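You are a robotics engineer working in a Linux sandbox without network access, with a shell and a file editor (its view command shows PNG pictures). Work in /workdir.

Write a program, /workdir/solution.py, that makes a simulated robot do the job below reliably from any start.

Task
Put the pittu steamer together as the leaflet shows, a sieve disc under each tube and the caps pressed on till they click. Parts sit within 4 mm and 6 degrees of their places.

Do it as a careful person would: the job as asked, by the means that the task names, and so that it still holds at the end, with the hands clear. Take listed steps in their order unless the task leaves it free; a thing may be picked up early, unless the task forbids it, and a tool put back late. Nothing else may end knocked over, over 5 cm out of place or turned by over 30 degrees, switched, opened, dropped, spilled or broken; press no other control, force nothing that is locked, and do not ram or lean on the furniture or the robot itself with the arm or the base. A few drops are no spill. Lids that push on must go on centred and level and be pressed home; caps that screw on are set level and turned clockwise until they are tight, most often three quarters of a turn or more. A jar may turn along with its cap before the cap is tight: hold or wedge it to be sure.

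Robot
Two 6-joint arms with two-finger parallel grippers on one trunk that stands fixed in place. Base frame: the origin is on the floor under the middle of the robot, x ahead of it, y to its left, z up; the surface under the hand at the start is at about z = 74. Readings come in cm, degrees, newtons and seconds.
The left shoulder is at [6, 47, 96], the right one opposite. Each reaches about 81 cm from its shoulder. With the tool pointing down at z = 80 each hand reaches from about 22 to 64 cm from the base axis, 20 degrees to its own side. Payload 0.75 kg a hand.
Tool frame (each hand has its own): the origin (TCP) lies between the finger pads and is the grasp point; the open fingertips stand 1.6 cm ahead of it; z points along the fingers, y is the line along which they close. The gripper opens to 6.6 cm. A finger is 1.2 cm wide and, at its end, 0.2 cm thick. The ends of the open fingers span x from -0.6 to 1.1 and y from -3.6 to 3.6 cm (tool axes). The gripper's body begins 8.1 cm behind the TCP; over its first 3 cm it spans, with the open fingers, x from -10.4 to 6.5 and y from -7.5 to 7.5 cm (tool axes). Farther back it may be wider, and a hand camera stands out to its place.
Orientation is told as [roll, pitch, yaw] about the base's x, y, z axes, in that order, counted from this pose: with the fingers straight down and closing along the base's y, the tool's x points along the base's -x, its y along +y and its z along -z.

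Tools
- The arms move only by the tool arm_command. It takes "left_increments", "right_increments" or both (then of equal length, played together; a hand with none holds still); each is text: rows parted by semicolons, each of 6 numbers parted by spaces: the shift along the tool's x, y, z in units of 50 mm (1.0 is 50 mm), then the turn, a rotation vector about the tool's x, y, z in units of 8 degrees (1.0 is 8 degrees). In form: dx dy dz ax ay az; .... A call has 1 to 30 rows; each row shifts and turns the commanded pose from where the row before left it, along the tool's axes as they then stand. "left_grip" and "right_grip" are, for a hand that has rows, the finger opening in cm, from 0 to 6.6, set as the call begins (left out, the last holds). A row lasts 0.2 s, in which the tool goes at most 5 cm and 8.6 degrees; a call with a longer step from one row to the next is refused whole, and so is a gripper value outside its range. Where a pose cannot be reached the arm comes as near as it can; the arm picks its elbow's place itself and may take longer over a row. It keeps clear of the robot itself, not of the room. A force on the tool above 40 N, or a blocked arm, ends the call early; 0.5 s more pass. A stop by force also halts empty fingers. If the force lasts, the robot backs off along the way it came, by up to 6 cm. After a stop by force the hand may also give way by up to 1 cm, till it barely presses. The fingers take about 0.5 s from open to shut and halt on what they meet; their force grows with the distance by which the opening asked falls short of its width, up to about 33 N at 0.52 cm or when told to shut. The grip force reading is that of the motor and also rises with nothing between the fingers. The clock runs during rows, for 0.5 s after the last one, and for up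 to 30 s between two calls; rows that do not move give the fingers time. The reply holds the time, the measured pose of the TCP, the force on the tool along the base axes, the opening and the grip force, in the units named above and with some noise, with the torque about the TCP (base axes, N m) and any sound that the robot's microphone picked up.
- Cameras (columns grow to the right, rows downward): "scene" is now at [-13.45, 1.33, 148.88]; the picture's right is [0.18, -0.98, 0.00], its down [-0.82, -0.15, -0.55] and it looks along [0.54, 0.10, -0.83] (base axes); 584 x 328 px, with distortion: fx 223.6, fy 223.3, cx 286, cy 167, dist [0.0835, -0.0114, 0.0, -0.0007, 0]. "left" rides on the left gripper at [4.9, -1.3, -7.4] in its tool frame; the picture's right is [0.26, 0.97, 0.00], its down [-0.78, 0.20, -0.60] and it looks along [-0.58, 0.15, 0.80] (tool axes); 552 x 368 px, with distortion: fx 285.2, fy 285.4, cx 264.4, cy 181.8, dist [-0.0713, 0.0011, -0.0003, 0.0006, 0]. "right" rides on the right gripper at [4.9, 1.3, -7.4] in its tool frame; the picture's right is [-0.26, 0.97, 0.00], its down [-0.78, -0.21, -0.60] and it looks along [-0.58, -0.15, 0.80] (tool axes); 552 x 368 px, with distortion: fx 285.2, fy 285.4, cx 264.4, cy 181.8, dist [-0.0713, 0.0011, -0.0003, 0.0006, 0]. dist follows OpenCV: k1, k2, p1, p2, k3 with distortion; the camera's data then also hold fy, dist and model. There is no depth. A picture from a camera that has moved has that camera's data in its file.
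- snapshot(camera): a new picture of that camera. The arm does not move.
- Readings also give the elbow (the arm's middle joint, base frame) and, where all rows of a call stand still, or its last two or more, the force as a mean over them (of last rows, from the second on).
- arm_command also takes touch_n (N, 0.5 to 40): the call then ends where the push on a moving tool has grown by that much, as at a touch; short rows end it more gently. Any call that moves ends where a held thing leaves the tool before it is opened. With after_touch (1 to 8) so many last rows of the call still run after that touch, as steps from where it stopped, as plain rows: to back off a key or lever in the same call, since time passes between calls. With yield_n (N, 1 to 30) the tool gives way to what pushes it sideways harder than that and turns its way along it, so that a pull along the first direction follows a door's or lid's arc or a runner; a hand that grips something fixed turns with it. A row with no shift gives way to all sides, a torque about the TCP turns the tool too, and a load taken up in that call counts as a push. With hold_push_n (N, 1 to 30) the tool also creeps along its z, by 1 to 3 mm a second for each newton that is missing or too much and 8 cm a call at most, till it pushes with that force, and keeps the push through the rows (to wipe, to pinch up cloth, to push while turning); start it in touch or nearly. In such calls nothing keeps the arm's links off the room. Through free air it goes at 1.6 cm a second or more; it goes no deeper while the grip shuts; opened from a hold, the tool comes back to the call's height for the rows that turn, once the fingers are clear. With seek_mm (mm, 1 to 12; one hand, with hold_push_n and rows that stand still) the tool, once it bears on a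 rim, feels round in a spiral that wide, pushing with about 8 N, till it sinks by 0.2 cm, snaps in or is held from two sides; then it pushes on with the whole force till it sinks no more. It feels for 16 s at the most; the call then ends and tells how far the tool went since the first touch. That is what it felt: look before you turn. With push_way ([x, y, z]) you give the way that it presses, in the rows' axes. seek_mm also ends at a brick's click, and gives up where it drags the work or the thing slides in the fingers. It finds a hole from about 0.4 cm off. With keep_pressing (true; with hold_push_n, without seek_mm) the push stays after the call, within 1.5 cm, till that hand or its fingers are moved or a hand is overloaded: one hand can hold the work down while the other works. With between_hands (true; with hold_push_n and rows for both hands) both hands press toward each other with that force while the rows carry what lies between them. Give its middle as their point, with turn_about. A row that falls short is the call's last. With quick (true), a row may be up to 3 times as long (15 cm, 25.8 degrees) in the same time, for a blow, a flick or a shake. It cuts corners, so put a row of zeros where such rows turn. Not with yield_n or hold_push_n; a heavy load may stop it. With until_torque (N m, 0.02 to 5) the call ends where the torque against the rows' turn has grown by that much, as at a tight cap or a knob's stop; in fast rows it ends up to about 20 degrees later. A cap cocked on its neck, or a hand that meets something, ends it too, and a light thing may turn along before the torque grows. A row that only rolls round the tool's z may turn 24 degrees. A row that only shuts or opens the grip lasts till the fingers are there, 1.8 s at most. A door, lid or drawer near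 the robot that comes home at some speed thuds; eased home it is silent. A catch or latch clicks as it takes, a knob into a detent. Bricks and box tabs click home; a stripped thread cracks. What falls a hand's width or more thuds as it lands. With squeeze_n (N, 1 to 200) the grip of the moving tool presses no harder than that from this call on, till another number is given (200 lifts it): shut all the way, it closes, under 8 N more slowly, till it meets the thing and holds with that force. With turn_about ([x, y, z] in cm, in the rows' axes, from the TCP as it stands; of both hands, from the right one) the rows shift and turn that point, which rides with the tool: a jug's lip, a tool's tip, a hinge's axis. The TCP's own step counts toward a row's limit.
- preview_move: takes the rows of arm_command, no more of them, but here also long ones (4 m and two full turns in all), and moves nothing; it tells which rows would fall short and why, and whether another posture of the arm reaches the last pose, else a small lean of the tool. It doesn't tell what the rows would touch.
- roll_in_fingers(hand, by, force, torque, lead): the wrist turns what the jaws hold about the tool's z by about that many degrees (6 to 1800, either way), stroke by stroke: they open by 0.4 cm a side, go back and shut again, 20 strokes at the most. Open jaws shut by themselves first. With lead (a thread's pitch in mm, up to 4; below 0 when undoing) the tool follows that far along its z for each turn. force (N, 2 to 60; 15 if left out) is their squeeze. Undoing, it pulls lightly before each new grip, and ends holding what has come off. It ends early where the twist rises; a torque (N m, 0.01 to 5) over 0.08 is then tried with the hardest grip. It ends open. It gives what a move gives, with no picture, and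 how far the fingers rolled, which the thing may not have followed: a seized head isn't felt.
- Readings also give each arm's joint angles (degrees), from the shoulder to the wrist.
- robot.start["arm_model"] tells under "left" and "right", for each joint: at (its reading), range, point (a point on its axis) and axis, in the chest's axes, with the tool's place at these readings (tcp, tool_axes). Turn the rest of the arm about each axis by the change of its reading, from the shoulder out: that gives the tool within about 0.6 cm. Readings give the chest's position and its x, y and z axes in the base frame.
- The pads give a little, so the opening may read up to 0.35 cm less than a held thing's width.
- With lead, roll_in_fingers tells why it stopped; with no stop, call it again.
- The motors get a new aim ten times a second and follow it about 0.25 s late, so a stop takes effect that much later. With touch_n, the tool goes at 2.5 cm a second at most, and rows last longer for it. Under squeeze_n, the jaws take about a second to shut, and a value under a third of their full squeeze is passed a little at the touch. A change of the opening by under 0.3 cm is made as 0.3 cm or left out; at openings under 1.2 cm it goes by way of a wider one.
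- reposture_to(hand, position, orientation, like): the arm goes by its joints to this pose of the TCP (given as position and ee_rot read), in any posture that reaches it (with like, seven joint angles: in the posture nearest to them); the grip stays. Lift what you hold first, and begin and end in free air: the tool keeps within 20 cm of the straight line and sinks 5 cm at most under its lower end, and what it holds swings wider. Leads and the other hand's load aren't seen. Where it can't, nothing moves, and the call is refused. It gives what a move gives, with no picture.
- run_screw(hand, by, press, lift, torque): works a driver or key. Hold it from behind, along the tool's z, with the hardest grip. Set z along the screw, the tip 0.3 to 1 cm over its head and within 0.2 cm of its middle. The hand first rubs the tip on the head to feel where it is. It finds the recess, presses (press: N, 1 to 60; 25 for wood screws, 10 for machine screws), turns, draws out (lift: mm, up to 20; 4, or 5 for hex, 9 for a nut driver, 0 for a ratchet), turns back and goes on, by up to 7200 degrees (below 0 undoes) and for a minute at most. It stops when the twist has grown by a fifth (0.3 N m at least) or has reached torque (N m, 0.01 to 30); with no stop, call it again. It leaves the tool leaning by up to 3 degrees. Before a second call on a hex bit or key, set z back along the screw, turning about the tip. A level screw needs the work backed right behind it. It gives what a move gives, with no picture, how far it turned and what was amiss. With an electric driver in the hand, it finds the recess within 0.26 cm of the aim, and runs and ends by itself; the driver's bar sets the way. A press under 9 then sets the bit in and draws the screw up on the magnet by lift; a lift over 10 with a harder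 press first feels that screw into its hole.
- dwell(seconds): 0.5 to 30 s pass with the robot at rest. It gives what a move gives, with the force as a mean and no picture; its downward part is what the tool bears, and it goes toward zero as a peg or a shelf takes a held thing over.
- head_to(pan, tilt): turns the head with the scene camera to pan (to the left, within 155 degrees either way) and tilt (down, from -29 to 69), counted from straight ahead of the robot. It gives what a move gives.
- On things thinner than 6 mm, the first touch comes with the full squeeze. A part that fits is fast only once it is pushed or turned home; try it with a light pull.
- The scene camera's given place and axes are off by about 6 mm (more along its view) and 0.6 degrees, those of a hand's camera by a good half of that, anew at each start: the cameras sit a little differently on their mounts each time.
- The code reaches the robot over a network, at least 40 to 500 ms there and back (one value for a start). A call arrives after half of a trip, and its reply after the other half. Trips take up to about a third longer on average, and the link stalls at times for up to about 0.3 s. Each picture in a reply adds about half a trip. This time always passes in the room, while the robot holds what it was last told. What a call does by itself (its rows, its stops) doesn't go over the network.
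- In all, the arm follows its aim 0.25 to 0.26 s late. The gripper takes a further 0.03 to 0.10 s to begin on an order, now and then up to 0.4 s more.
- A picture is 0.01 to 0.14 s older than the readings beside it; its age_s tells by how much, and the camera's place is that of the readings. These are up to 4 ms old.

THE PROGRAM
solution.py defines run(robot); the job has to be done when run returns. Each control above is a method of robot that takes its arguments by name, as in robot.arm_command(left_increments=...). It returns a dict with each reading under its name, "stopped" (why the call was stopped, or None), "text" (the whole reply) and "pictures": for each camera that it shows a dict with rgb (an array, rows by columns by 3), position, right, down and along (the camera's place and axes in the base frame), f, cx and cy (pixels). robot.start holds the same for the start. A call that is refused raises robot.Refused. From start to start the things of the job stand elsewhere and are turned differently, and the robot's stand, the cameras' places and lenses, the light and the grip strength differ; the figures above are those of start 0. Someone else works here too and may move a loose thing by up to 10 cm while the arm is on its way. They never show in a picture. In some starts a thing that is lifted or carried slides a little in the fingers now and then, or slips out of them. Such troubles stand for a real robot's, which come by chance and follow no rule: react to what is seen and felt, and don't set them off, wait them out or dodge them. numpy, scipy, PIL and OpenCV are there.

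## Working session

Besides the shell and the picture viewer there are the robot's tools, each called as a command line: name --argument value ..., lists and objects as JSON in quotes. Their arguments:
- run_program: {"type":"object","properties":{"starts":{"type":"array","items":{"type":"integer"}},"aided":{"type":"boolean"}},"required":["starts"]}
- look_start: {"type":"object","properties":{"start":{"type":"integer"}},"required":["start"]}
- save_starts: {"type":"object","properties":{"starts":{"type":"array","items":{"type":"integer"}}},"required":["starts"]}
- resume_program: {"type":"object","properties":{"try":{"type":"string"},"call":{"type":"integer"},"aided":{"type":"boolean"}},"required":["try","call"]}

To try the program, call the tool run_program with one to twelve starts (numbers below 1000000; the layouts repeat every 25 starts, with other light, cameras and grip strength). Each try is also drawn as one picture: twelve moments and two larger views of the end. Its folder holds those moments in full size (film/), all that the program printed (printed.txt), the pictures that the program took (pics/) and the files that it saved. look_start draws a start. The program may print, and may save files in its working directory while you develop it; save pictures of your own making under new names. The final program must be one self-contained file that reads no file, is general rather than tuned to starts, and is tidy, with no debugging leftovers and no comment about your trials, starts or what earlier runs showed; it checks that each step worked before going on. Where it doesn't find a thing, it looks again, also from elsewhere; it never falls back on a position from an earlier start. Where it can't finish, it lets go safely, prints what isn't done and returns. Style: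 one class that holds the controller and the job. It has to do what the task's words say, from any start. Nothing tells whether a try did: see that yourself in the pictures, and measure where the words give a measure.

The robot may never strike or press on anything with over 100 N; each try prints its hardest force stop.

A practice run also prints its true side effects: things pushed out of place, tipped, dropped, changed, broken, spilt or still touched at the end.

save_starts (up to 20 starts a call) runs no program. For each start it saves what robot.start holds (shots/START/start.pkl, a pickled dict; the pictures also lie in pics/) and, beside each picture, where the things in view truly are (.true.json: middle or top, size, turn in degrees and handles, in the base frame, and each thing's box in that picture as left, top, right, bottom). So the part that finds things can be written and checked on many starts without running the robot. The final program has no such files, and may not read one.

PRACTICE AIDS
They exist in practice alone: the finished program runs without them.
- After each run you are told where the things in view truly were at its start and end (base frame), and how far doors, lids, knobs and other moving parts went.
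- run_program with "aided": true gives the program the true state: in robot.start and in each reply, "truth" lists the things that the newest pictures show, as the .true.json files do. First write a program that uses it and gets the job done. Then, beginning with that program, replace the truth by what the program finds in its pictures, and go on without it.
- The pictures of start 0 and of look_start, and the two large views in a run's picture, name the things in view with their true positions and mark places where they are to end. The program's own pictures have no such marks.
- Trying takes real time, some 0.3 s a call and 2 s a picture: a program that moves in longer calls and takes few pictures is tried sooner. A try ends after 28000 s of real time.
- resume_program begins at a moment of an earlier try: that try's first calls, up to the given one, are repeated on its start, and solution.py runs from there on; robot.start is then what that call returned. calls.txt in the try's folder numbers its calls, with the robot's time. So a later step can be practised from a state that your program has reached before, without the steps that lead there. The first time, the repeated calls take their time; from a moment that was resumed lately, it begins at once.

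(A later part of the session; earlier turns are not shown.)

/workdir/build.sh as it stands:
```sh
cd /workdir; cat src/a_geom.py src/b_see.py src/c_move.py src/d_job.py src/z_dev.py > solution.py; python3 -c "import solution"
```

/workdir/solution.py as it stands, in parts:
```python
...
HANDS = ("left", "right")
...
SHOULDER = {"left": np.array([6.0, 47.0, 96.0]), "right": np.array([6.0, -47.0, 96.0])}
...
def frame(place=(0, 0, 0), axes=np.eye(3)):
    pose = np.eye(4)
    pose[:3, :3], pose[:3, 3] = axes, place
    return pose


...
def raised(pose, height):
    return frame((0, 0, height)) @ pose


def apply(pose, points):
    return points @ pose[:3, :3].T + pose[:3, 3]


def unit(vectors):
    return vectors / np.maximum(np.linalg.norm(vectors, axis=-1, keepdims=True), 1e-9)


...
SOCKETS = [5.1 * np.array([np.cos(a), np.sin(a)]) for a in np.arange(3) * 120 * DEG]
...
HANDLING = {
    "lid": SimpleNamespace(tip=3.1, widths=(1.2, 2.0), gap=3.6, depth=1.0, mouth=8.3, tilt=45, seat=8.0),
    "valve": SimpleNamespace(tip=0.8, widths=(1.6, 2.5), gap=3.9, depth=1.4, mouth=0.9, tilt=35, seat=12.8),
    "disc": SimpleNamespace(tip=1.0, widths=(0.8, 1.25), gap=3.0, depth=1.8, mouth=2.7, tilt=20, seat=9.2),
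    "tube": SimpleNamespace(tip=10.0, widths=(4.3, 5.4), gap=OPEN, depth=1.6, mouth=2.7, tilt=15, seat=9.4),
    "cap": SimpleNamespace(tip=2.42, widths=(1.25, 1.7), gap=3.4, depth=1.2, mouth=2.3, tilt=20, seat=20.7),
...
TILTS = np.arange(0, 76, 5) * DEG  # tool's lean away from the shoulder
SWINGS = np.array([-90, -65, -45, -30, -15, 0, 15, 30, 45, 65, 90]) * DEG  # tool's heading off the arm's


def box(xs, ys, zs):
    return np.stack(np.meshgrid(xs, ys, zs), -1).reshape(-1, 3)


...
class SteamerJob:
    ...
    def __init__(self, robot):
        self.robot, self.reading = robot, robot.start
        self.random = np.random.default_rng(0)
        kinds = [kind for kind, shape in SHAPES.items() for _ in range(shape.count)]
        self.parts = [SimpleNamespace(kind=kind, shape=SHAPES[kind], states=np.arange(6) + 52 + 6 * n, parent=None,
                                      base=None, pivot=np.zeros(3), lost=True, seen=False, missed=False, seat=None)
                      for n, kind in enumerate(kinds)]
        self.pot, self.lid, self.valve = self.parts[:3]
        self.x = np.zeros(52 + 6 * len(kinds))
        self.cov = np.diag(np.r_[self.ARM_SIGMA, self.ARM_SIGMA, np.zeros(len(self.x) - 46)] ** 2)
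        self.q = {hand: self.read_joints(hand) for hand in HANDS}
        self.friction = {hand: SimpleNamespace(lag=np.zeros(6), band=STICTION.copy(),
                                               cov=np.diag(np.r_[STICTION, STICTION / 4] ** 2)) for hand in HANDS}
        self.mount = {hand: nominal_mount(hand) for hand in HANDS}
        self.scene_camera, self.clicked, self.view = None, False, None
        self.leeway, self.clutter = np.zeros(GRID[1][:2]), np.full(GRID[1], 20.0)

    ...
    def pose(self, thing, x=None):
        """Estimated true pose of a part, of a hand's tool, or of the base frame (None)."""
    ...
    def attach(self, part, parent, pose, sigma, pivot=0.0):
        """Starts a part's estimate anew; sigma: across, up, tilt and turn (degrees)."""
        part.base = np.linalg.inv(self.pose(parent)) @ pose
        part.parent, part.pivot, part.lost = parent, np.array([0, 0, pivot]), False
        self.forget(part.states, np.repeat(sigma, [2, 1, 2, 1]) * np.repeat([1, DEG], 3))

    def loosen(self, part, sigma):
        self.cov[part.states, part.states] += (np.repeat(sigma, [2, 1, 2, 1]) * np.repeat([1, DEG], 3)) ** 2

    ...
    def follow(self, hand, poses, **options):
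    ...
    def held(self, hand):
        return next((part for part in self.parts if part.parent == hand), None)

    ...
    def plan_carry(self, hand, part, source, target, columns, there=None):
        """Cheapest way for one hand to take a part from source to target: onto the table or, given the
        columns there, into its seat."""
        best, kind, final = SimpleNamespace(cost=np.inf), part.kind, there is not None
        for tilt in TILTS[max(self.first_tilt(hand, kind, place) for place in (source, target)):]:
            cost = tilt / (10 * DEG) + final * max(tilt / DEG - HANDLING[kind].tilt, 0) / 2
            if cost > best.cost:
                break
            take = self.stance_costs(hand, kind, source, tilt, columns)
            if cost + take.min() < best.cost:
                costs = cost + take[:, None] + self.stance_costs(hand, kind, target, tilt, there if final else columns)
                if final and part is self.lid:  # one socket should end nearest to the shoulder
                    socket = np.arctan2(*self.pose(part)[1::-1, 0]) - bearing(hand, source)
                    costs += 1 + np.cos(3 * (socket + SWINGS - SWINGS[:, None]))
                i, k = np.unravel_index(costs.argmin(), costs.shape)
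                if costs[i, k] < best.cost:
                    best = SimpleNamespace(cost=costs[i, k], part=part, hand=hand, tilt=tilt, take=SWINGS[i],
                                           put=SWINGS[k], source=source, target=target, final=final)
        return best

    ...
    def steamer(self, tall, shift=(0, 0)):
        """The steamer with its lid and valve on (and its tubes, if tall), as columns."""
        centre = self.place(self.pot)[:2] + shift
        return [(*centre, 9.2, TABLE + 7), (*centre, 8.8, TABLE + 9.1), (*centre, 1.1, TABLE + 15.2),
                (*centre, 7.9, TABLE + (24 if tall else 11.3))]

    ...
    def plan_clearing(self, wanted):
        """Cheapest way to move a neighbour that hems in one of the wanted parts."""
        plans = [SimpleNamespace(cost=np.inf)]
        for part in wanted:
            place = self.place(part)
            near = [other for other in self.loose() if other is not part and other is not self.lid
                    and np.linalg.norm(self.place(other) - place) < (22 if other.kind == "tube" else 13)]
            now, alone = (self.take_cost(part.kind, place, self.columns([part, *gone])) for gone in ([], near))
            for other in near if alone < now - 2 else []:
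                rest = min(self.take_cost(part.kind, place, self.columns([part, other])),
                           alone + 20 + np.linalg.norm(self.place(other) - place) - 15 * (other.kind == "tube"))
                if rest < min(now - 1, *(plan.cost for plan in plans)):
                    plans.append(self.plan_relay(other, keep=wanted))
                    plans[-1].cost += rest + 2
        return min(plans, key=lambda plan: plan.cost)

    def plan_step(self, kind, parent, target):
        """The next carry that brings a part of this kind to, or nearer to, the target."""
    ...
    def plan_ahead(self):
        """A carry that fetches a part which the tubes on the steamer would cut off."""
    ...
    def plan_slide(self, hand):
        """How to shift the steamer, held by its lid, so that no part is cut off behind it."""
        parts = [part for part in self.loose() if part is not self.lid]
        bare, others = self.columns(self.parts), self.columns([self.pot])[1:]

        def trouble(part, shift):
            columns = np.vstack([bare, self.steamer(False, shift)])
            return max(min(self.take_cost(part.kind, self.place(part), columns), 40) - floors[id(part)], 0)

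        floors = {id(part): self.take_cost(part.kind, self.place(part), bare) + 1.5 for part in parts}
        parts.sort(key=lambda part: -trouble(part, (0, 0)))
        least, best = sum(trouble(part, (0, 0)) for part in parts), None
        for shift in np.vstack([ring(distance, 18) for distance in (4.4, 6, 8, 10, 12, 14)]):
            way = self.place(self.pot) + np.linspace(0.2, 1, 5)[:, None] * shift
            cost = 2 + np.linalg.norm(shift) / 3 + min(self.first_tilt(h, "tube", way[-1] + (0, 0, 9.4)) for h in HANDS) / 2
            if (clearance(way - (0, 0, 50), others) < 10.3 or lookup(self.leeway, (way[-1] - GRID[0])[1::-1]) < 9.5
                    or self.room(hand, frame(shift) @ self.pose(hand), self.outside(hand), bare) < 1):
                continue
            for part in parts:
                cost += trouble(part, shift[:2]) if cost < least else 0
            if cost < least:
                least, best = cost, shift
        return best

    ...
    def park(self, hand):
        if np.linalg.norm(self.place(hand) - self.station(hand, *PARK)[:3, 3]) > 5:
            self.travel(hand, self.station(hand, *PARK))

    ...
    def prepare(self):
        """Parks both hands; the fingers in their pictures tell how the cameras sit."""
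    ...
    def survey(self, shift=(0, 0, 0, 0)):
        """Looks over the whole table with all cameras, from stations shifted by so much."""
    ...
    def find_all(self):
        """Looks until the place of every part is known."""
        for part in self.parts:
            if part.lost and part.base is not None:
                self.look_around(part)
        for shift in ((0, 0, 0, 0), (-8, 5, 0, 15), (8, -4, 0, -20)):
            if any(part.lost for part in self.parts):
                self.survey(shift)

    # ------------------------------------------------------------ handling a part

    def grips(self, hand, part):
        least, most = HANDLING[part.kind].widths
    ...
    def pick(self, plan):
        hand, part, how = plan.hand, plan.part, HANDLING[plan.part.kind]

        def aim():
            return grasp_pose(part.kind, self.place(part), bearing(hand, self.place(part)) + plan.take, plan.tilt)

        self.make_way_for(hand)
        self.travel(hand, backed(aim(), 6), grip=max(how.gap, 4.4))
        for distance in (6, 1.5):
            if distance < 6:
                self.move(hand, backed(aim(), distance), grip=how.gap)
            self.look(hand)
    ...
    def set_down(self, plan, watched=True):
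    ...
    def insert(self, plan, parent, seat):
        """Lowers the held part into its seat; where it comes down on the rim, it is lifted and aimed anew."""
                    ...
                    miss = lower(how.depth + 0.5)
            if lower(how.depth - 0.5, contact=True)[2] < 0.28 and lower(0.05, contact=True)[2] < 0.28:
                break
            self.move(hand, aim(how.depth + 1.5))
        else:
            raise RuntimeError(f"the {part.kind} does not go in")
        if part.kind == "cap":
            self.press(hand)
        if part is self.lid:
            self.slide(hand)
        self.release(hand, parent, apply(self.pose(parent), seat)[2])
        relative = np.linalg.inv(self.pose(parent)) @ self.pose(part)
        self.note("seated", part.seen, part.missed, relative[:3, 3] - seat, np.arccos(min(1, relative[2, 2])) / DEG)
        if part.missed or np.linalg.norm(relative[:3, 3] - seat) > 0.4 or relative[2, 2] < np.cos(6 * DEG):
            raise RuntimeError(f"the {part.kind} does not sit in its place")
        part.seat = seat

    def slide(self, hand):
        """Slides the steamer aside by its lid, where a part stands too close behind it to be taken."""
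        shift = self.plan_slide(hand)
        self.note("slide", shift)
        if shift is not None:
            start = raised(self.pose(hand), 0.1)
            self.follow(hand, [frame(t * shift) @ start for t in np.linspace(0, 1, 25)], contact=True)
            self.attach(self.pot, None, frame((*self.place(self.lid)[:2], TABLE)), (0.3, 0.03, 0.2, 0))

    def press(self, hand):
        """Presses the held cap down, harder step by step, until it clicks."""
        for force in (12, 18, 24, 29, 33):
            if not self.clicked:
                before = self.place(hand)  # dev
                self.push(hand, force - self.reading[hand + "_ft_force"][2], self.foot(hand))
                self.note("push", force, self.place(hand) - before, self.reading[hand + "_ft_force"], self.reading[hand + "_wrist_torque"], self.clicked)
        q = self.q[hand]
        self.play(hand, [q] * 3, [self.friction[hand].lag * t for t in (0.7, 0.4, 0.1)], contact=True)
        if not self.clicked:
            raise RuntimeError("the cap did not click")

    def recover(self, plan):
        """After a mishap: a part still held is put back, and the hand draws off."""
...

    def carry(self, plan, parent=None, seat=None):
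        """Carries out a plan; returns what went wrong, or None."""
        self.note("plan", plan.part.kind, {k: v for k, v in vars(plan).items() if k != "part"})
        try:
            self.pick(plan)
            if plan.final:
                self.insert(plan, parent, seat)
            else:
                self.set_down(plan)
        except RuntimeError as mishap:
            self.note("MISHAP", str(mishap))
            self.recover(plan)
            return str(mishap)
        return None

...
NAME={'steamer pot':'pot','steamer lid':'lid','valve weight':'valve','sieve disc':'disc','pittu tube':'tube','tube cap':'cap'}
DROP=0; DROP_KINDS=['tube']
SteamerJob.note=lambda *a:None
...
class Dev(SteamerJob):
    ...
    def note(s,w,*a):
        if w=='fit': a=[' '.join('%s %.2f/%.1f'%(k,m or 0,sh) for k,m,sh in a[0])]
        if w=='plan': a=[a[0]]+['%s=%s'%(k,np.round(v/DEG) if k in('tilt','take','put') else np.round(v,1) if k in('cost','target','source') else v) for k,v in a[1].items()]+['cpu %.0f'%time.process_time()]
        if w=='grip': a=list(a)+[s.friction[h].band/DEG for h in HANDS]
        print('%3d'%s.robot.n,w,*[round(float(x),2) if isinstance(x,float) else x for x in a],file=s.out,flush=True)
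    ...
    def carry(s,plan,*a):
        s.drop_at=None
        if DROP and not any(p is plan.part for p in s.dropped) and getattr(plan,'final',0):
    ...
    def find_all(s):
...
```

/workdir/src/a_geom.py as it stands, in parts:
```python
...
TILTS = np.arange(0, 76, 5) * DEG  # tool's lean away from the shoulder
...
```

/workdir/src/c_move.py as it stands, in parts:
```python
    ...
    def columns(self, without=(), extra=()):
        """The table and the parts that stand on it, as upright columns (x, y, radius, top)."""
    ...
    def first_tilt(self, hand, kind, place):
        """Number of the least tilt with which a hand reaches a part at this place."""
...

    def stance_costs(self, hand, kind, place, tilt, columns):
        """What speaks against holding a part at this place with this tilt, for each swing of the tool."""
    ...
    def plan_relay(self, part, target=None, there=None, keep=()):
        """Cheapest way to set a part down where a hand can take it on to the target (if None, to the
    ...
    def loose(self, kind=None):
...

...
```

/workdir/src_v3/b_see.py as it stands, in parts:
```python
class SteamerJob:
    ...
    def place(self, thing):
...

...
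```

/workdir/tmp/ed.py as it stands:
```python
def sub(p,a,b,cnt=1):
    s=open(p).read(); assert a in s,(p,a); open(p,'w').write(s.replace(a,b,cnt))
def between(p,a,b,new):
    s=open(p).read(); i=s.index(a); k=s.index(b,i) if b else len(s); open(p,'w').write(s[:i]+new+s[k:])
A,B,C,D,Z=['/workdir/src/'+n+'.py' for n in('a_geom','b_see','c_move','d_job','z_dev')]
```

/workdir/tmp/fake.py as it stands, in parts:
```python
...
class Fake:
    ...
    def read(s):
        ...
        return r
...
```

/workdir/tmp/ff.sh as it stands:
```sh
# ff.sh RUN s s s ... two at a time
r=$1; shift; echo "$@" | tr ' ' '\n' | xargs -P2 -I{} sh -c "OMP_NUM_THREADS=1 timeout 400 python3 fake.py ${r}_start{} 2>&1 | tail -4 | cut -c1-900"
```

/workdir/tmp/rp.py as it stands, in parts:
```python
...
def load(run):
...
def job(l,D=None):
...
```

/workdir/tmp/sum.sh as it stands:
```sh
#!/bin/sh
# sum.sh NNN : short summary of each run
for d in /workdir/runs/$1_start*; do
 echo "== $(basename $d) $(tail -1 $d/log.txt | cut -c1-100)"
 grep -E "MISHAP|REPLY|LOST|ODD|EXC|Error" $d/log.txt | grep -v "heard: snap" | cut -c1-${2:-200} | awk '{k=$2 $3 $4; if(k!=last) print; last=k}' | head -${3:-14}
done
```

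run_program --starts '[51,28,29,33,36,38,27,44,45,46,40]' --aided true

```text
start 51: the program ran to its end; ended at 1005 s after 529 calls; force stops 0; side effects: none; picture: runs/018_start51/film.png
truly, at the start (base frame, cm): steamer pot middle [49.0, 14.5, 78.4], turned 90.0 degrees; steamer lid middle [59.5, 35.8, 77.0], turned 103.0 degrees; valve weight middle [34.6, 23.3, 75.2], turned 106.0 degrees; sieve disc middle [28.6, 12.3, 75.2], turned 98.0 degrees; pittu tube middle [64.7, 0.9, 80.2], turned -162.0 degrees; sieve disc middle [58.7, -7.1, 75.2], turned 113.0 degrees; pittu tube middle [58.2, -21.4, 80.2], turned -4.0 degrees; sieve disc middle [48.5, -2.3, 75.2], turned -38.0 degrees; pittu tube middle [67.2, -15.9, 80.2], turned -63.0 degrees; tube cap middle [64.0, 10.1, 75.7], turned -28.0 degrees; tube cap middle [38.3, -2.2, 75.7], turned 57.0 degrees; tube cap middle [37.8, -19.4, 75.7], turned -93.0 degrees; brass cockerel middle [41.0, -27.9, 77.4], turned -90.0 degrees; ribbed stem middle [39.0, -35.0, 76.1], turned 90.0 degrees
truly, at the end (base frame, cm): steamer pot middle [44.2, 13.1, 78.4], turned 90.0 degrees; steamer lid middle [44.1, 13.1, 85.0], turned 66.0 degrees; valve weight middle [44.2, 13.0, 88.0], turned 119.0 degrees; pittu tube middle [39.5, 15.1, 89.6], turned -136.0 degrees; pittu tube middle [44.7, 8.0, 89.6], turned 51.0 degrees; pittu tube middle [48.2, 16.1, 89.6], turned -1.0 degrees; tube cap middle [44.7, 8.0, 96.4], turned -40.0 degrees; tube cap middle [48.2, 16.1, 96.4], turned 108.0 degrees; tube cap middle [39.5, 15.1, 96.4], turned -36.0 degrees; bulbous stem middle [39.0, -42.0, 76.8], turned 90.0 degrees; ribbed stem middle [39.0, -35.0, 76.1], turned 90.0 degrees; lamp foot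 middle [49.0, -56.0, 83.1], turned 90.0 degrees; brass cockerel middle [41.0, -27.9, 77.4], turned -90.0 degrees; oil cup middle [39.0, -70.0, 75.1], turned 90.0 degrees; five-armed crown middle [54.1, -36.5, 75.1], turned -90.0 degrees; oil cup middle [49.4, -70.0, 75.1], turned 90.0 degrees
done
cpu 114

start 28: the program ran to its end; ended at 824 s after 449 calls; force stops 0; side effects: none; picture: runs/018_start28/film.png
truly, at the start (base frame, cm): steamer pot middle [46.1, 14.4, 78.4], turned 89.0 degrees; steamer lid middle [53.9, 36.6, 77.0], turned -94.0 degrees; valve weight middle [33.9, 33.4, 75.2], turned 50.0 degrees; sieve disc middle [27.7, 17.8, 75.2], turned -125.0 degrees; pittu tube middle [63.1, 18.7, 80.2], turned -92.0 degrees; sieve disc middle [53.0, -19.5, 75.2], turned 87.0 degrees; pittu tube middle [58.7, -11.5, 80.2], turned 108.0 degrees; sieve disc middle [30.9, -8.0, 75.2], turned -124.0 degrees; pittu tube middle [67.5, -23.5, 80.2], turned -13.0 degrees; tube cap middle [46.6, -3.3, 75.7], turned -43.0 degrees; tube cap middle [61.0, 5.6, 75.7], turned 19.0 degrees; tube cap middle [27.2, -20.1, 75.7], turned -28.0 degrees; brass cockerel middle [36.0, -27.9, 77.4], turned -90.0 degrees; ribbed stem middle [34.0, -35.0, 76.1], turned 90.0 degrees; bulbous stem middle [34.0, -42.0, 76.8], turned 90.0 degrees; five-armed crown middle [49.1, -36.5, 75.1], turned -90.0 degrees
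truly, at the end (base frame, cm): steamer pot middle [44.9, 17.9, 78.4], turned 89.0 degrees; steamer lid middle [44.8, 18.1, 85.0], turned -76.0 degrees; valve weight middle [44.8, 18.1, 88.0], turned 39.0 degrees; pittu tube middle [49.7, 19.4, 89.6], turned -98.0 degrees; pittu tube middle [43.4, 13.2, 89.6], turned 163.0 degrees; pittu tube middle [41.3, 21.7, 89.6], turned 62.0 degrees; tube cap middle [43.4, 13.2, 96.4], turned -34.0 degrees; tube cap middle [49.7, 19.4, 96.4], turned 39.0 degrees; tube cap middle [41.3, 21.7, 96.4], turned 16.0 degrees; bulbous stem middle [34.0, -42.0, 76.8], turned 90.0 degrees; ribbed stem middle [34.0, -35.0, 76.1], turned 90.0 degrees; lamp foot middle [44.0, -56.0, 83.1], turned 90.0 degrees; brass cockerel middle [36.0, -27.9, 77.4], turned -90.0 degrees; five-armed crown middle [49.1, -36.5, 75.1], turned -90.0 degrees; oil cup middle [34.0, -70.0, 75.1], turned 90.0 degrees; oil cup middle [44.4, -70.0, 75.1], turned 90.0 degrees
done
cpu 88

start 29: the program ran to its end; ended at 1065 s after 509 calls; force stops 0; side effects: none; picture: runs/018_start29/film.png
truly, at the start (base frame, cm): steamer pot middle [49.8, 4.9, 78.4], turned 92.0 degrees; steamer lid middle [58.2, 31.3, 77.0], turned 156.0 degrees; valve weight middle [33.3, 2.4, 75.2], turned -87.0 degrees; sieve disc middle [34.0, -5.9, 75.2], turned 71.0 degrees; pittu tube middle [65.8, -6.3, 80.2], turned 48.0 degrees; sieve disc middle [69.0, -20.1, 75.2], turned -65.0 degrees; pittu tube middle [56.1, -23.1, 80.2], turned 95.0 degrees; sieve disc middle [39.7, -29.3, 75.2], turned -32.0 degrees; pittu tube middle [72.5, -30.6, 80.2], turned -74.0 degrees; tube cap middle [32.9, -18.1, 75.7], turned -13.0 degrees; tube cap middle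 [51.6, -15.4, 75.7], turned 95.0 degrees; tube cap middle [51.3, -33.0, 75.7], turned -160.0 degrees; brass cockerel middle [41.0, -37.9, 77.4], turned -90.0 degrees; ribbed stem middle [39.0, -45.0, 76.1], turned 90.0 degrees; bulbous stem middle [39.0, -52.0, 76.8], turned 90.0 degrees; five-armed crown middle [54.1, -46.5, 75.1], turned -90.0 degrees
truly, at the end (base frame, cm): steamer pot middle [49.7, 5.0, 78.4], turned 93.0 degrees; steamer lid middle [49.6, 5.1, 85.0], turned 162.0 degrees; valve weight middle [49.6, 5.2, 88.0], turned -85.0 degrees; pittu tube middle [46.2, 9.0, 89.6], turned 69.0 degrees; pittu tube middle [54.6, 6.2, 89.6], turned 145.0 degrees; pittu tube middle [48.0, 0.3, 89.6], turned -40.0 degrees; tube cap middle [54.6, 6.2, 96.4], turned 18.0 degrees; tube cap middle [48.0, 0.3, 96.4], turned 121.0 degrees; tube cap middle [46.2, 9.0, 96.4], turned -90.0 degrees; bulbous stem middle [39.0, -52.0, 76.8], turned 90.0 degrees; ribbed stem middle [39.0, -45.0, 76.1], turned 90.0 degrees; brass cockerel middle [41.0, -37.9, 77.4], turned -90.0 degrees; five-armed crown middle [54.1, -46.5, 75.1], turned -90.0 degrees; lamp foot middle [49.0, -66.0, 83.1], turned 90.0 degrees
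done
cpu 191

start 33: the program ran to its end; ended at 904 s after 489 calls; force stops 0; side effects: none; picture: runs/018_start33/film.png
truly, at the start (base frame, cm): steamer pot middle [44.0, 9.5, 78.4], turned 90.0 degrees; steamer lid middle [44.9, 30.6, 77.0], turned 84.0 degrees; valve weight middle [27.4, 7.2, 75.2], turned 179.0 degrees; sieve disc middle [26.7, -0.9, 75.2], turned 79.0 degrees; pittu tube middle [61.5, -1.6, 80.2], turned -123.0 degrees; sieve disc middle [39.0, -10.2, 75.2], turned 139.0 degrees; pittu tube middle [61.0, 15.7, 80.2], turned 109.0 degrees; sieve disc middle [32.2, -26.5, 75.2], turned -2.0 degrees; pittu tube middle [64.8, -14.8, 80.2], turned 174.0 degrees; tube cap middle [53.9, -19.3, 75.7], turned 175.0 degrees; tube cap middle [50.4, -8.7, 75.7], turned 128.0 degrees; tube cap middle [29.2, -13.4, 75.7], turned 77.0 degrees; brass cockerel middle [36.0, -32.9, 77.4], turned -90.0 degrees; ribbed stem middle [34.0, -40.0, 76.1], turned 90.0 degrees; five-armed crown middle [49.1, -41.5, 75.1], turned -90.0 degrees; bulbous stem middle [34.0, -47.0, 76.8], turned 90.0 degrees
truly, at the end (base frame, cm): steamer pot middle [44.0, 9.5, 78.4], turned 90.0 degrees; steamer lid middle [43.9, 9.6, 85.0], turned 62.0 degrees; valve weight middle [43.9, 9.6, 88.0], turned -179.0 degrees; pittu tube middle [39.4, 11.9, 89.6], turned -100.0 degrees; pittu tube middle [44.1, 4.5, 89.6], turned 92.0 degrees; pittu tube middle [48.2, 12.3, 89.6], turned -132.0 degrees; tube cap middle [39.4, 11.9, 96.4], turned -128.0 degrees; tube cap middle [48.2, 12.3, 96.4], turned -178.0 degrees; tube cap middle [44.1, 4.5, 96.4], turned 98.0 degrees; bulbous stem middle [34.0, -47.0, 76.8], turned 90.0 degrees; ribbed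 stem middle [34.0, -40.0, 76.1], turned 90.0 degrees; brass cockerel middle [36.0, -32.9, 77.4], turned -90.0 degrees; lamp foot middle [44.0, -61.0, 83.1], turned 90.0 degrees; five-armed crown middle [49.1, -41.5, 75.1], turned -90.0 degrees; oil cup middle [34.0, -75.0, 75.1], turned 90.0 degrees
done
cpu 118

start 36: the program ran to its end; ended at 345 s after 150 calls; force stops 0; side effects: none; picture: runs/018_start36/film.png
truly, at the start (base frame, cm): steamer pot middle [46.5, 5.8, 78.4], turned 86.0 degrees; steamer lid middle [47.9, 29.5, 77.0], turned -69.0 degrees; valve weight middle [33.2, 17.1, 75.2], turned -18.0 degrees; sieve disc middle [26.2, 7.5, 75.2], turned -29.0 degrees; pittu tube middle [62.5, -29.9, 80.2], turned 131.0 degrees; sieve disc middle [60.9, 2.2, 75.2], turned 20.0 degrees; pittu tube middle [52.4, -11.7, 80.2], turned -85.0 degrees; sieve disc middle [54.1, -29.8, 75.2], turned 12.0 degrees; pittu tube middle [60.8, -17.9, 80.2], turned 58.0 degrees; tube cap middle [32.0, -20.5, 75.7], turned 6.0 degrees; tube cap middle [41.4, -14.8, 75.7], turned 63.0 degrees; tube cap middle [43.5, -27.2, 75.7], turned -7.0 degrees; brass cockerel middle [36.0, -37.9, 77.4], turned -90.0 degrees; ribbed stem middle [34.0, -45.0, 76.1], turned 90.0 degrees
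truly, at the end (base frame, cm): steamer pot middle [42.8, 3.0, 78.4], turned 86.0 degrees; steamer lid middle [42.7, 2.8, 85.0], turned -91.0 degrees; valve weight middle [42.8, 2.8, 88.0], turned -21.0 degrees; sieve disc middle [47.8, 2.7, 84.4], turned 63.0 degrees; pittu tube middle [62.5, -29.9, 80.2], turned 131.0 degrees; sieve disc middle [60.9, 2.2, 75.2], turned 20.0 degrees; pittu tube middle [52.4, -11.7, 80.2], turned -85.0 degrees; sieve disc middle [40.2, -1.4, 84.4], turned 45.0 degrees; pittu tube middle [60.8, -17.9, 80.2], turned 58.0 degrees; tube cap middle [32.0, -20.5, 75.7], turned 6.0 degrees; tube cap middle [41.4, -14.8, 75.7], turned 63.0 degrees; tube cap middle [43.5, -27.2, 75.7], turned -7.0 degrees; leaflet middle [77.5, -1.4, 87.3], turned -89.0 degrees; brass cockerel middle [36.0, -37.9, 77.4], turned -90.0 degrees
^^^^^^^^^^^
  File "solution.py", line 1400, in assemble
    raise RuntimeError(f"no hand can reach a {kind}")
RuntimeError: no hand can reach a disc

cpu 55

start 38: the program ran to its end; ended at 886 s after 516 calls; force stops 0; side effects: none; picture: runs/018_start38/film.png
truly, at the start (base frame, cm): steamer pot middle [46.0, -4.4, 78.4], turned 87.0 degrees; steamer lid middle [62.4, 17.2, 77.0], turned 94.0 degrees; valve weight middle [27.8, 9.4, 75.2], turned -22.0 degrees; sieve disc middle [32.1, -14.6, 75.2], turned 90.0 degrees; pittu tube middle [66.7, -32.5, 80.2], turned -31.0 degrees; sieve disc middle [57.0, -19.2, 75.2], turned -58.0 degrees; pittu tube middle [67.6, -20.6, 80.2], turned -78.0 degrees; sieve disc middle [37.2, -20.9, 75.2], turned 180.0 degrees; pittu tube middle [69.7, -7.2, 80.2], turned -58.0 degrees; tube cap middle [46.6, -19.2, 75.7], turned -82.0 degrees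; tube cap middle [56.8, -30.4, 75.7], turned 87.0 degrees; tube cap middle [43.4, -34.9, 75.7], turned -25.0 degrees; brass cockerel middle [41.0, -47.9, 77.4], turned -90.0 degrees; ribbed stem middle [39.0, -55.0, 76.1], turned 90.0 degrees; five-armed crown middle [54.1, -56.5, 75.1], turned -90.0 degrees; bulbous stem middle [39.0, -62.0, 76.8], turned 90.0 degrees
truly, at the end (base frame, cm): steamer pot middle [45.9, -4.3, 78.4], turned 87.0 degrees; steamer lid middle [45.8, -4.3, 85.0], turned 55.0 degrees; valve weight middle [45.7, -4.3, 88.0], turned -13.0 degrees; pittu tube middle [50.4, -2.1, 89.6], turned 1.0 degrees; sieve disc middle [50.4, -2.1, 84.4], turned -42.0 degrees; pittu tube middle [41.6, -1.4, 89.6], turned -49.0 degrees; sieve disc middle [45.3, -9.3, 84.4], turned -148.0 degrees; pittu tube middle [45.3, -9.4, 89.6], turned -82.0 degrees; tube cap middle [45.3, -9.4, 96.4], turned -88.0 degrees; tube cap middle [50.4, -2.1, 96.4], turned 113.0 degrees; tube cap middle [41.6, -1.4, 96.4], turned 8.0 degrees; brass cockerel middle [41.0, -47.9, 77.4], turned -90.0 degrees; ribbed stem middle [39.0, -55.0, 76.1], turned 90.0 degrees; bulbous stem middle [39.0, -62.0, 76.8], turned 90.0 degrees; five-armed crown middle [54.1, -56.5, 75.1], turned -90.0 degrees
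truly, parts that move: light switch rocker turns from -7 (shut) to 7 (open) degrees: 7 at the start, 7 to 7 on the way, 7 at the end
done
cpu 108

start 27: the program ran to its end; ended at 1063 s after 574 calls; force stops 0; side effects: none; picture: runs/018_start27/film.png
truly, at the start (base frame, cm): steamer pot middle [44.2, 10.2, 78.4], turned 88.0 degrees; steamer lid middle [51.9, 34.6, 77.0], turned 59.0 degrees; valve weight middle [27.1, 5.7, 75.2], turned 176.0 degrees; sieve disc middle [39.6, -5.5, 75.2], turned 81.0 degrees; pittu tube middle [60.2, -3.7, 80.2], turned 39.0 degrees; sieve disc middle [34.9, -14.5, 75.2], turned -125.0 degrees; pittu tube middle [61.1, -16.8, 80.2], turned 59.0 degrees; sieve disc middle [30.9, -21.7, 75.2], turned 90.0 degrees; pittu tube middle [71.9, -24.9, 80.2], turned 54.0 degrees; tube cap middle [50.4, -11.1, 75.7], turned -87.0 degrees; tube cap middle [24.4, -6.2, 75.7], turned -80.0 degrees; tube cap middle [43.7, -21.6, 75.7], turned 171.0 degrees; brass cockerel middle [36.0, -32.9, 77.4], turned -90.0 degrees; ribbed stem middle [34.0, -40.0, 76.1], turned 90.0 degrees; leaflet middle [79.3, 8.5, 87.3], turned -87.0 degrees; bulbous stem middle [34.0, -47.0, 76.8], turned 90.0 degrees
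truly, at the end (base frame, cm): steamer pot middle [44.2, 10.2, 78.4], turned 88.0 degrees; steamer lid middle [44.1, 10.1, 85.0], turned 31.0 degrees; valve weight middle [44.2, 10.1, 88.0], turned -165.0 degrees; pittu tube middle [41.6, 5.7, 89.6], turned 83.0 degrees; pittu tube middle [49.2, 10.2, 89.6], turned 106.0 degrees; pittu tube middle [41.4, 14.5, 89.6], turned 124.0 degrees; tube cap middle [41.4, 14.5, 96.4], turned -45.0 degrees; tube cap middle [49.2, 10.2, 96.4], turned 15.0 degrees; tube cap middle [41.6, 5.7, 96.4], turned -148.0 degrees; bulbous stem middle [34.0, -47.0, 76.8], turned 90.0 degrees; ribbed stem middle [34.0, -40.0, 76.1], turned 90.0 degrees; brass cockerel middle [36.0, -32.9, 77.4], turned -90.0 degrees; lamp foot middle [44.0, -61.0, 83.1], turned 90.0 degrees; five-armed crown middle [49.1, -41.5, 75.1], turned -90.0 degrees; oil cup middle [34.0, -75.0, 75.1], turned 90.0 degrees
done
cpu 119

start 44: the program ran to its end; ended at 953 s after 459 calls; force stops 0; side effects: none; picture: runs/018_start44/film.png
truly, at the start (base frame, cm): steamer pot middle [48.6, 14.1, 78.4], turned 93.0 degrees; steamer lid middle [56.9, 36.6, 77.0], turned -15.0 degrees; valve weight middle [42.2, 33.8, 75.2], turned -48.0 degrees; sieve disc middle [31.1, 9.8, 75.2], turned 78.0 degrees; pittu tube middle [66.3, 0.1, 80.2], turned -81.0 degrees; sieve disc middle [31.7, -7.3, 75.2], turned 111.0 degrees; pittu tube middle [67.3, -11.8, 80.2], turned -176.0 degrees; sieve disc middle [42.0, -2.5, 75.2], turned 28.0 degrees; pittu tube middle [52.6, -19.5, 80.2], turned -126.0 degrees; tube cap middle [51.7, -0.6, 75.7], turned 91.0 degrees; tube cap middle [53.6, -10.6, 75.7], turned 83.0 degrees; tube cap middle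 [31.5, -15.8, 75.7], turned -40.0 degrees; brass cockerel middle [41.0, -27.9, 77.4], turned -90.0 degrees; ribbed stem middle [39.0, -35.0, 76.1], turned 90.0 degrees; bulbous stem middle [39.0, -42.0, 76.8], turned 90.0 degrees; five-armed crown middle [54.1, -36.5, 75.1], turned -90.0 degrees
truly, at the end (base frame, cm): steamer pot middle [48.6, 14.1, 78.4], turned 93.0 degrees; steamer lid middle [48.6, 14.0, 85.0], turned -56.0 degrees; valve weight middle [48.6, 14.0, 88.0], turned -66.0 degrees; pittu tube middle [44.0, 16.2, 89.6], turned -6.0 degrees; pittu tube middle [52.8, 16.9, 89.6], turned -132.0 degrees; pittu tube middle [48.9, 8.9, 89.6], turned -93.0 degrees; tube cap middle [44.0, 16.2, 96.4], turned 104.0 degrees; tube cap middle [52.8, 16.9, 96.4], turned 121.0 degrees; tube cap middle [48.9, 8.9, 96.4], turned -12.0 degrees; bulbous stem middle [39.0, -42.0, 76.8], turned 90.0 degrees; ribbed stem middle [39.0, -35.0, 76.1], turned 90.0 degrees; lamp foot middle [49.0, -56.0, 83.1], turned 90.0 degrees; brass cockerel middle [41.0, -27.9, 77.4], turned -90.0 degrees; oil cup middle [39.0, -70.0, 75.1], turned 90.0 degrees; five-armed crown middle [54.1, -36.5, 75.1], turned -90.0 degrees; oil cup middle [49.4, -70.0, 75.1], turned 90.0 degrees
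done
cpu 98

start 45: the program ran to its end; ended at 702 s after 369 calls; force stops 0; side effects: none; picture: runs/018_start45/film.png
truly, at the start (base frame, cm): steamer pot middle [36.0, 27.7, 78.4], turned 102.0 degrees; steamer lid middle [47.3, 50.2, 77.0], turned 178.0 degrees; valve weight middle [35.3, 44.5, 75.2], turned 93.0 degrees; sieve disc middle [27.6, 7.6, 75.2], turned 85.0 degrees; pittu tube middle [55.8, 29.6, 80.2], turned 13.0 degrees; sieve disc middle [41.7, 1.5, 75.2], turned -88.0 degrees; pittu tube middle [38.9, -12.0, 80.2], turned -23.0 degrees; sieve disc middle [28.2, -5.5, 75.2], turned 122.0 degrees; pittu tube middle [48.2, -12.4, 80.2], turned 36.0 degrees; tube cap middle [47.2, 9.0, 75.7], turned -7.0 degrees; tube cap middle [38.3, 9.6, 75.7], turned -8.0 degrees; tube cap middle [52.1, 1.0, 75.7], turned 77.0 degrees; brass cockerel middle [31.0, -17.9, 77.4], turned -90.0 degrees; ribbed stem middle [29.0, -25.0, 76.1], turned 90.0 degrees; five-armed crown middle [44.1, -26.5, 75.1], turned -90.0 degrees; bulbous stem middle [29.0, -32.0, 76.8], turned 90.0 degrees
truly, at the end (base frame, cm): steamer pot middle [36.0, 27.7, 78.4], turned 102.0 degrees; steamer lid middle [36.0, 27.8, 85.0], turned 172.0 degrees; valve weight middle [36.0, 27.8, 88.0], turned 67.0 degrees; pittu tube middle [40.7, 29.7, 89.6], turned 6.0 degrees; pittu tube middle [35.3, 22.8, 89.6], turned 14.0 degrees; pittu tube middle [32.0, 30.9, 89.6], turned 76.0 degrees; tube cap middle [40.7, 29.7, 96.4], turned 10.0 degrees; tube cap middle [35.3, 22.8, 96.4], turned 2.0 degrees; tube cap middle [32.0, 30.9, 96.4], turned 90.0 degrees; lamp foot middle [39.0, -46.0, 83.1], turned 90.0 degrees; oil cup middle [29.0, -60.0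, 75.1], turned 90.0 degrees; bulbous stem middle [29.0, -32.0, 76.8], turned 90.0 degrees; oil cup middle [39.4, -60.0, 75.1], turned 90.0 degrees; oil cup middle [34.2, -67.6, 75.1], turned 90.0 degrees; ribbed stem middle [29.0, -25.0, 76.1], turned 90.0 degrees; oil cup middle [49.8, -60.0, 75.1], turned 90.0 degrees
done
cpu 61

start 46: the program ran to its end; ended at 956 s after 478 calls; force stops 0; side effects: none; picture: runs/018_start46/film.png
truly, at the start (base frame, cm): steamer pot middle [44.0, 9.5, 78.4], turned 90.0 degrees; steamer lid middle [35.8, 32.8, 77.0], turned 48.0 degrees; valve weight middle [31.5, 5.2, 75.2], turned 93.0 degrees; sieve disc middle [59.1, 1.3, 75.2], turned 119.0 degrees; pittu tube middle [59.2, 15.2, 80.2], turned -168.0 degrees; sieve disc middle [33.7, -15.1, 75.2], turned -151.0 degrees; pittu tube middle [60.8, -9.2, 80.2], turned -83.0 degrees; sieve disc middle [32.9, -26.0, 75.2], turned 18.0 degrees; pittu tube middle [53.1, -10.5, 80.2], turned -6.0 degrees; tube cap middle [28.8, -3.5, 75.7], turned 107.0 degrees; tube cap middle [42.0, -4.8, 75.7], turned 78.0 degrees; tube cap middle [48.2, -27.5, 75.7], turned -95.0 degrees; brass cockerel middle [36.0, -32.9, 77.4], turned -90.0 degrees; ribbed stem middle [34.0, -40.0, 76.1], turned 90.0 degrees
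truly, at the end (base frame, cm): steamer pot middle [44.0, 9.5, 78.4], turned 90.0 degrees; steamer lid middle [44.0, 9.5, 85.0], turned 29.0 degrees; valve weight middle [44.0, 9.6, 88.0], turned 42.0 degrees; pittu tube middle [41.4, 14.0, 89.6], turned -179.0 degrees; pittu tube middle [41.3, 5.2, 89.6], turned -46.0 degrees; pittu tube middle [49.0, 9.4, 89.6], turned 41.0 degrees; tube cap middle [49.0, 9.4, 96.4], turned 131.0 degrees; tube cap middle [41.4, 14.0, 96.4], turned 109.0 degrees; tube cap middle [41.3, 5.2, 96.4], turned -45.0 degrees; bulbous stem middle [34.0, -47.0, 76.8], turned 90.0 degrees; ribbed stem middle [34.0, -40.0, 76.1], turned 90.0 degrees; brass cockerel middle [36.0, -32.9, 77.4], turned -90.0 degrees; lamp foot middle [44.0, -61.0, 83.1], turned 90.0 degrees; five-armed crown middle [49.1, -41.5, 75.1], turned -90.0 degrees; oil cup middle [34.0, -75.0, 75.1], turned 90.0 degrees
done
cpu 154

start 40: the program ran to its end; ended at 1007 s after 489 calls; force stops 0; side effects: none; picture: runs/018_start40/film.png
truly, at the start (base frame, cm): steamer pot middle [44.0, 9.5, 78.4], turned 90.0 degrees; steamer lid middle [51.4, 31.7, 77.0], turned 5.0 degrees; valve weight middle [26.2, 19.8, 75.2], turned -45.0 degrees; sieve disc middle [62.9, 5.7, 75.2], turned 92.0 degrees; pittu tube middle [58.4, 14.6, 80.2], turned -170.0 degrees; sieve disc middle [52.8, -25.0, 75.2], turned -59.0 degrees; pittu tube middle [52.0, -11.6, 80.2], turned 95.0 degrees; sieve disc middle [44.8, -8.4, 75.2], turned -93.0 degrees; pittu tube middle [60.4, -7.3, 80.2], turned -69.0 degrees; tube cap middle [28.0, 7.9, 75.7], turned 94.0 degrees; tube cap middle [33.9, -16.6, 75.7], turned -70.0 degrees; tube cap middle [42.7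, -26.0, 75.7], turned 102.0 degrees; brass cockerel middle [36.0, -32.9, 77.4], turned -90.0 degrees; ribbed stem middle [34.0, -40.0, 76.1], turned 90.0 degrees; five-armed crown middle [49.1, -41.5, 75.1], turned -90.0 degrees; bulbous stem middle [34.0, -47.0, 76.8], turned 90.0 degrees
truly, at the end (base frame, cm): steamer pot middle [42.4, 16.6, 78.4], turned 87.0 degrees; steamer lid middle [42.3, 16.7, 85.0], turned -65.0 degrees; valve weight middle [42.3, 16.7, 88.0], turned -46.0 degrees; pittu tube middle [41.8, 11.6, 89.6], turned 179.0 degrees; pittu tube middle [46.9, 18.9, 89.6], turned 142.0 degrees; pittu tube middle [38.1, 19.6, 89.6], turned -34.0 degrees; tube cap middle [41.8, 11.6, 96.4], turned 111.0 degrees; tube cap middle [46.9, 18.9, 96.4], turned -26.0 degrees; tube cap middle [38.1, 19.6, 96.4], turned 151.0 degrees; bulbous stem middle [34.0, -47.0, 76.8], turned 90.0 degrees; ribbed stem middle [34.0, -40.0, 76.1], turned 90.0 degrees; brass cockerel middle [36.0, -32.9, 77.4], turned -90.0 degrees; lamp foot middle [44.0, -61.0, 83.1], turned 90.0 degrees; five-armed crown middle [49.1, -41.5, 75.1], turned -90.0 degrees; oil cup middle [34.0, -75.0, 75.1], turned 90.0 degrees
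done
cpu 156
```

```bash
cd /workdir && sh tmp/sum.sh 018 160 8; grep -E "plan |slide" runs/018_start36/log.txt | cut -c1-200; cd tmp; cat > dbg1.py <<'E'
from rp import *
np.set_printoptions(precision=2,suppress=True,linewidth=200)
run,kind=sys.argv[1:3]
D=pickle.load(open(f'/workdir/runs/{run}/looks.pkl','rb'))
l=D['looks'][-1]; j=job(l,None); j.leeway,j.clutter=[np.float64(m) for m in D["maps"][-1][1:]]
print(run,len(D['maps']),j.x[:6]/S.DEG,j.x[23:29]/S.DEG)
for p in j.loose(kind):
    pl=j.place(p); print(kind,pl,[ (h,j.first_tilt(h,kind,pl)) for h in S.HANDS])
    if pl[2]>75: continue
    for h in S.HANDS:
        for t in S.TILTS[j.first_tilt(h,kind,pl):][:3]:
            print(h,round(t/S.DEG),j.stance_costs(h,kind,pl,t,j.columns([p])),j.stance_costs(h,kind,pl,t,j.columns(j.loose())),j.stance_costs(h,kind,pl,t,j.columns(j.parts)))
    print(j.plan_relay(p).cost)
E
python3 dbg1.py 018_start36 disc
```

```text
== 018_start27 574 DONE
== 018_start28 449 DONE
== 018_start29 509 DONE
== 018_start33 489 DONE
437   LOST ['cap']
437 MISHAP the cap is not where it was
== 018_start36 
150 EXC Traceback (most recent call last):
    raise RuntimeError(f"no hand can reach a {kind}")
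RuntimeError: no hand can reach a disc
== 018_start38 516 DONE
 85   LOST ['valve']
 85 MISHAP the valve is not where it was
== 018_start40 489 DONE
111 MISHAP the disc is not where it was
== 018_start44 459 DONE
== 018_start45 369 DONE
== 018_start46 478 DONE
== 018_start51 529 DONE
 41 MISHAP the lid is not where it was
 37 plan lid cost=0.8 hand=left tilt=5.0 take=0.0 put=0.0 source=[48.  29.6 74. ] target=[46.8  5.8 82. ] final=True cpu 10
 60 slide [-4.6  -3.86  0.  ]
 64 plan valve cost=2.5 hand=left tilt=10.0 take=0.0 put=0.0 source=[33.4 17.  74. ] target=[43.   2.8 86.8] final=True cpu 15
 88 plan disc cost=5.4 hand=left tilt=10.0 take=-45.0 put=30.0 source=[26.5  7.4 74. ] target=[48.2  2.8 83.2] final=True cpu 46
115 plan disc cost=3.6 hand=right tilt=20.0 take=0.0 put=0.0 source=[ 54.8 -29.6  74. ] target=[40.5 -1.6 83.2] final=True cpu 49
018_start36 1 [-0.65  0.06 -0.46  0.27  2.1  -0.86] [ 1.    0.24 -0.12 -1.64 -1.13 -3.76]
disc [61.32  2.42 74.  ] [('left', 8), ('right', 16)]
left 40 [inf inf inf inf inf inf inf inf inf inf inf] [inf inf inf inf inf inf inf inf inf inf inf] [ inf  inf  inf  inf 1.44 0.94 1.44  inf  inf  inf  inf]
left 45 [inf inf inf inf inf inf inf inf inf inf inf] [inf inf inf inf inf inf inf inf inf inf inf] [ inf  inf  inf  inf 1.45 0.95 1.45  inf  inf  inf  inf]
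left 50 [inf inf inf inf inf inf inf inf inf inf inf] [inf inf inf inf inf inf inf inf inf inf inf] [ inf  inf  inf  inf 1.45  inf 1.45  inf  inf  inf  inf]
inf
disc [40.49 -1.39 83.23] [('left', 1), ('right', 0)]
```

```bash
cd /workdir && cat > tmp/e3.py <<'E'
from ed import *
between(D,'    def slide(self','    def press(','''    def slide(self, hand):
        """Slides the steamer aside by its held lid or valve, where a part is cut off behind it."""
        shift = self.plan_slide(hand)
        self.note("slide", shift)
        if shift is not None:
            start, pot = raised(self.pose(hand), 0.1), self.pose(self.pot)
            way = [frame(t * (shift + 0.8 * unit(shift))) @ start for t in np.linspace(0, 1, 25)]
            try:
                self.follow(hand, way, contact=True)
            finally:
                pot[:2, 3] = self.place(self.held(hand))[:2]
                self.attach(self.pot, None, pot, (0.3, 0.03, 0.2, 0))
                self.loosen(self.lid, (0, 0, 0, 4))
                self.note("slid", self.place(hand) - start[:3, 3])

''')
sub(D,'''        if part is self.lid:
            self.slide(hand)''','''        if part.kind in ("lid", "valve"):
            self.slide(hand)''')
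sub(C,'''        """How to shift the steamer, held by its lid, so that no part is cut off behind it."""
        parts = [part for part in self.loose() if part is not self.lid]
        bare, others = self.columns(self.parts), self.columns([self.pot])[1:]
''','''        """How to shift the held steamer so that no part is cut off behind it."""
        parts = [part for part in self.loose() if part.parent is None]
        bare, others = self.columns(self.parts), self.columns([p for p in self.parts if p.parent or p is self.pot])[1:]
''')
sub(C,"columns = np.vstack([bare, self.steamer(False, shift)])","columns = np.vstack([bare, np.add(self.steamer(False, shift), (0, 0, 0.7, 0.5))])")
between(D,'    def carry(self',None,'''    def carry(self, plan, parent, seat):
        self.note("plan", plan.part.kind, {k: v for k, v in vars(plan).items() if k != "part"})
        try:
            self.pick(plan)
            if plan.final:
                self.insert(plan, parent, seat)
            else:
                self.set_down(plan)
        except RuntimeError as mishap:
            self.note("MISHAP", str(mishap))
            self.recover(plan)
            raise

    def seated(self, kind):
        return [part for part in self.parts if part.kind == kind and part.seat]

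    def empty_seats(self):
        """The seats (kind, parent, place on it) that are still empty, in the leaflet's order, far ones first."""
        shoulder = min(SHOULDER.values(), key=lambda place: np.linalg.norm(self.place(self.pot) - place))
        seats = [("lid", self.pot, (0, 0, 8.0)), ("valve", self.lid, (0, 0, 4.8))]
        for group in ([("disc", self.lid, (*at, 1.18)) for at in SOCKETS],
                      [("tube", self.lid, (*at, 1.38)) for at in SOCKETS],
                      [("cap", tube, (0, 0, 11.3)) for tube in self.seated("tube")]):
            seats += sorted(group, key=lambda s: -np.linalg.norm(apply(self.pose(s[1]), np.array(s[2])) - shoulder))
        return [(kind, parent, seat) for kind, parent, seat in seats
                if not any(part.parent is parent and part.seat == seat for part in self.seated(kind))]

    def advance(self):
        """Makes the next carry; returns whether the steamer is complete."""
        self.find_all()
        if not self.empty_seats():
            for hand in HANDS:
                self.park(hand)
            return True
        kind, parent, seat = self.empty_seats()[0]
        plan = NO_PLAN
        if kind == "tube" and not self.seated("tube") and self.fetches < 7:
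            plan, self.fetches = self.plan_ahead(), self.fetches + 1
        if plan.cost == np.inf:
            plan = self.plan_step(kind, parent, apply(self.pose(parent), np.array(seat)))
        if plan.cost == np.inf:
            if not self.seated("tube"):
                self.valve.seat = None  # putting it on anew gives the chance to slide the steamer
            raise RuntimeError(f"no hand can reach a {kind}")
        self.carry(plan, parent, seat)
        return False

    def do(self):
        """Goes on until the steamer is complete or the same trouble keeps coming back."""
        self.prepare()
        troubles = []
        for _ in range(70):
            try:
                if self.advance():
                    return
            except RuntimeError as trouble:
                self.note("TROUBLE", str(trouble))
                troubles.append(str(trouble))
                if troubles.count(troubles[-1]) > 4:
                    raise
        raise RuntimeError("it took too many steps")
''')
sub(D,'''                self.survey(shift)
''','''                self.survey(shift)
        for part in self.parts:
            if part.lost:
                raise RuntimeError(f"a {part.kind} was not found")
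''')
sub(D,'''        hand, part, how = plan.hand, plan.part, HANDLING[plan.part.kind]

        def aim(height):''','''        hand, part, how, key = plan.hand, plan.part, HANDLING[plan.part.kind], seat
        seat = np.array(seat)

        def aim(height):''')
sub(D,"        part.seat = seat\n","        part.seat = key\n")
s=open(C).read().replace("SimpleNamespace(cost=np.inf)","NO_PLAN"); open(C,'w').write(s)
sub(A,"\n\ndef box(",'NO_PLAN = SimpleNamespace(cost=np.inf)\n\n\ndef box(')
sub(A,"DEG  # tool's heading off the arm's\nNO_PLAN","DEG  # tool's heading off the arm's\nNO_PLAN")
sub(C,'''                    plans.append(self.plan_relay(other, keep=wanted))
                    plans[-1].cost += rest + 2''','''                    plans.append(self.plan_relay(other, keep=wanted))
                    plans[-1].cost += rest + 2''')
sub(B,"self.scene_camera, self.clicked, self.view = None, False, None","self.scene_camera, self.clicked, self.view, self.fetches = None, False, None, 0")
sub(Z,"DROP=0; DROP_KINDS=['tube']","DROP=1; DROP_KINDS=['valve','disc','disc','tube','tube','tube','cap','cap','cap','lid']")
E
PYTHONPATH=tmp python3 tmp/e3.py && sh build.sh && cd tmp && sed -i 's/DROP=1;/DROP=0;/' ../solution.py && sh ff.sh 018 36 40 && cd .. && sh build.sh
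```

```text
018_start40 OK calls 306 cpu 89
    lid 1.6 l t0 +0/-45 | slide (([ 2.4, 13.8,  0. ]),) | valve 2.0 l t0 +15/+0 | disc 5.7 r t0 ->(38,-2) | disc 2.1 l t0 +0/+15 | disc 8.3 r t20 -15/+0 ->(38,-2) | disc 2.6 l t0 +0/-30 | tube 9.3 l t15 ->(46,8) | disc 11.4 l t40 -15/+15 ->(38,0) | disc 1.6 l t0 | tube 0.0 l t0 | tube 2.4 r t5 ->(38,0) | tube 0.5 l t0 | tube 4.5 r t30 ->(46,6) | tube 0.0 l t0 | cap 0.0 l t0 | cap 1.3 r t0 ->(30,-6) | cap 0.0 l t0 | cap 1.6 r t0 ->(34,-4) | cap 0.0 l t0
018_start36 OK calls 199 cpu 112
    lid 0.8 l t5 | slide (([-7.7, -6.4,  0. ]),) | valve 2.0 l t5 | disc 5.0 r t20 +0/-30 | disc 4.5 l t0 | disc 13.4 l t40 +0/-15 ->(56,10) | disc 3.8 l t10 +0/-30 | tube 1.5 r t15 | tube 1.9 r t15 | tube 1.5 r t15 | cap 2.0 r t20 | cap 1.5 r t15 | cap 2.7 r t10 +45/+0
```

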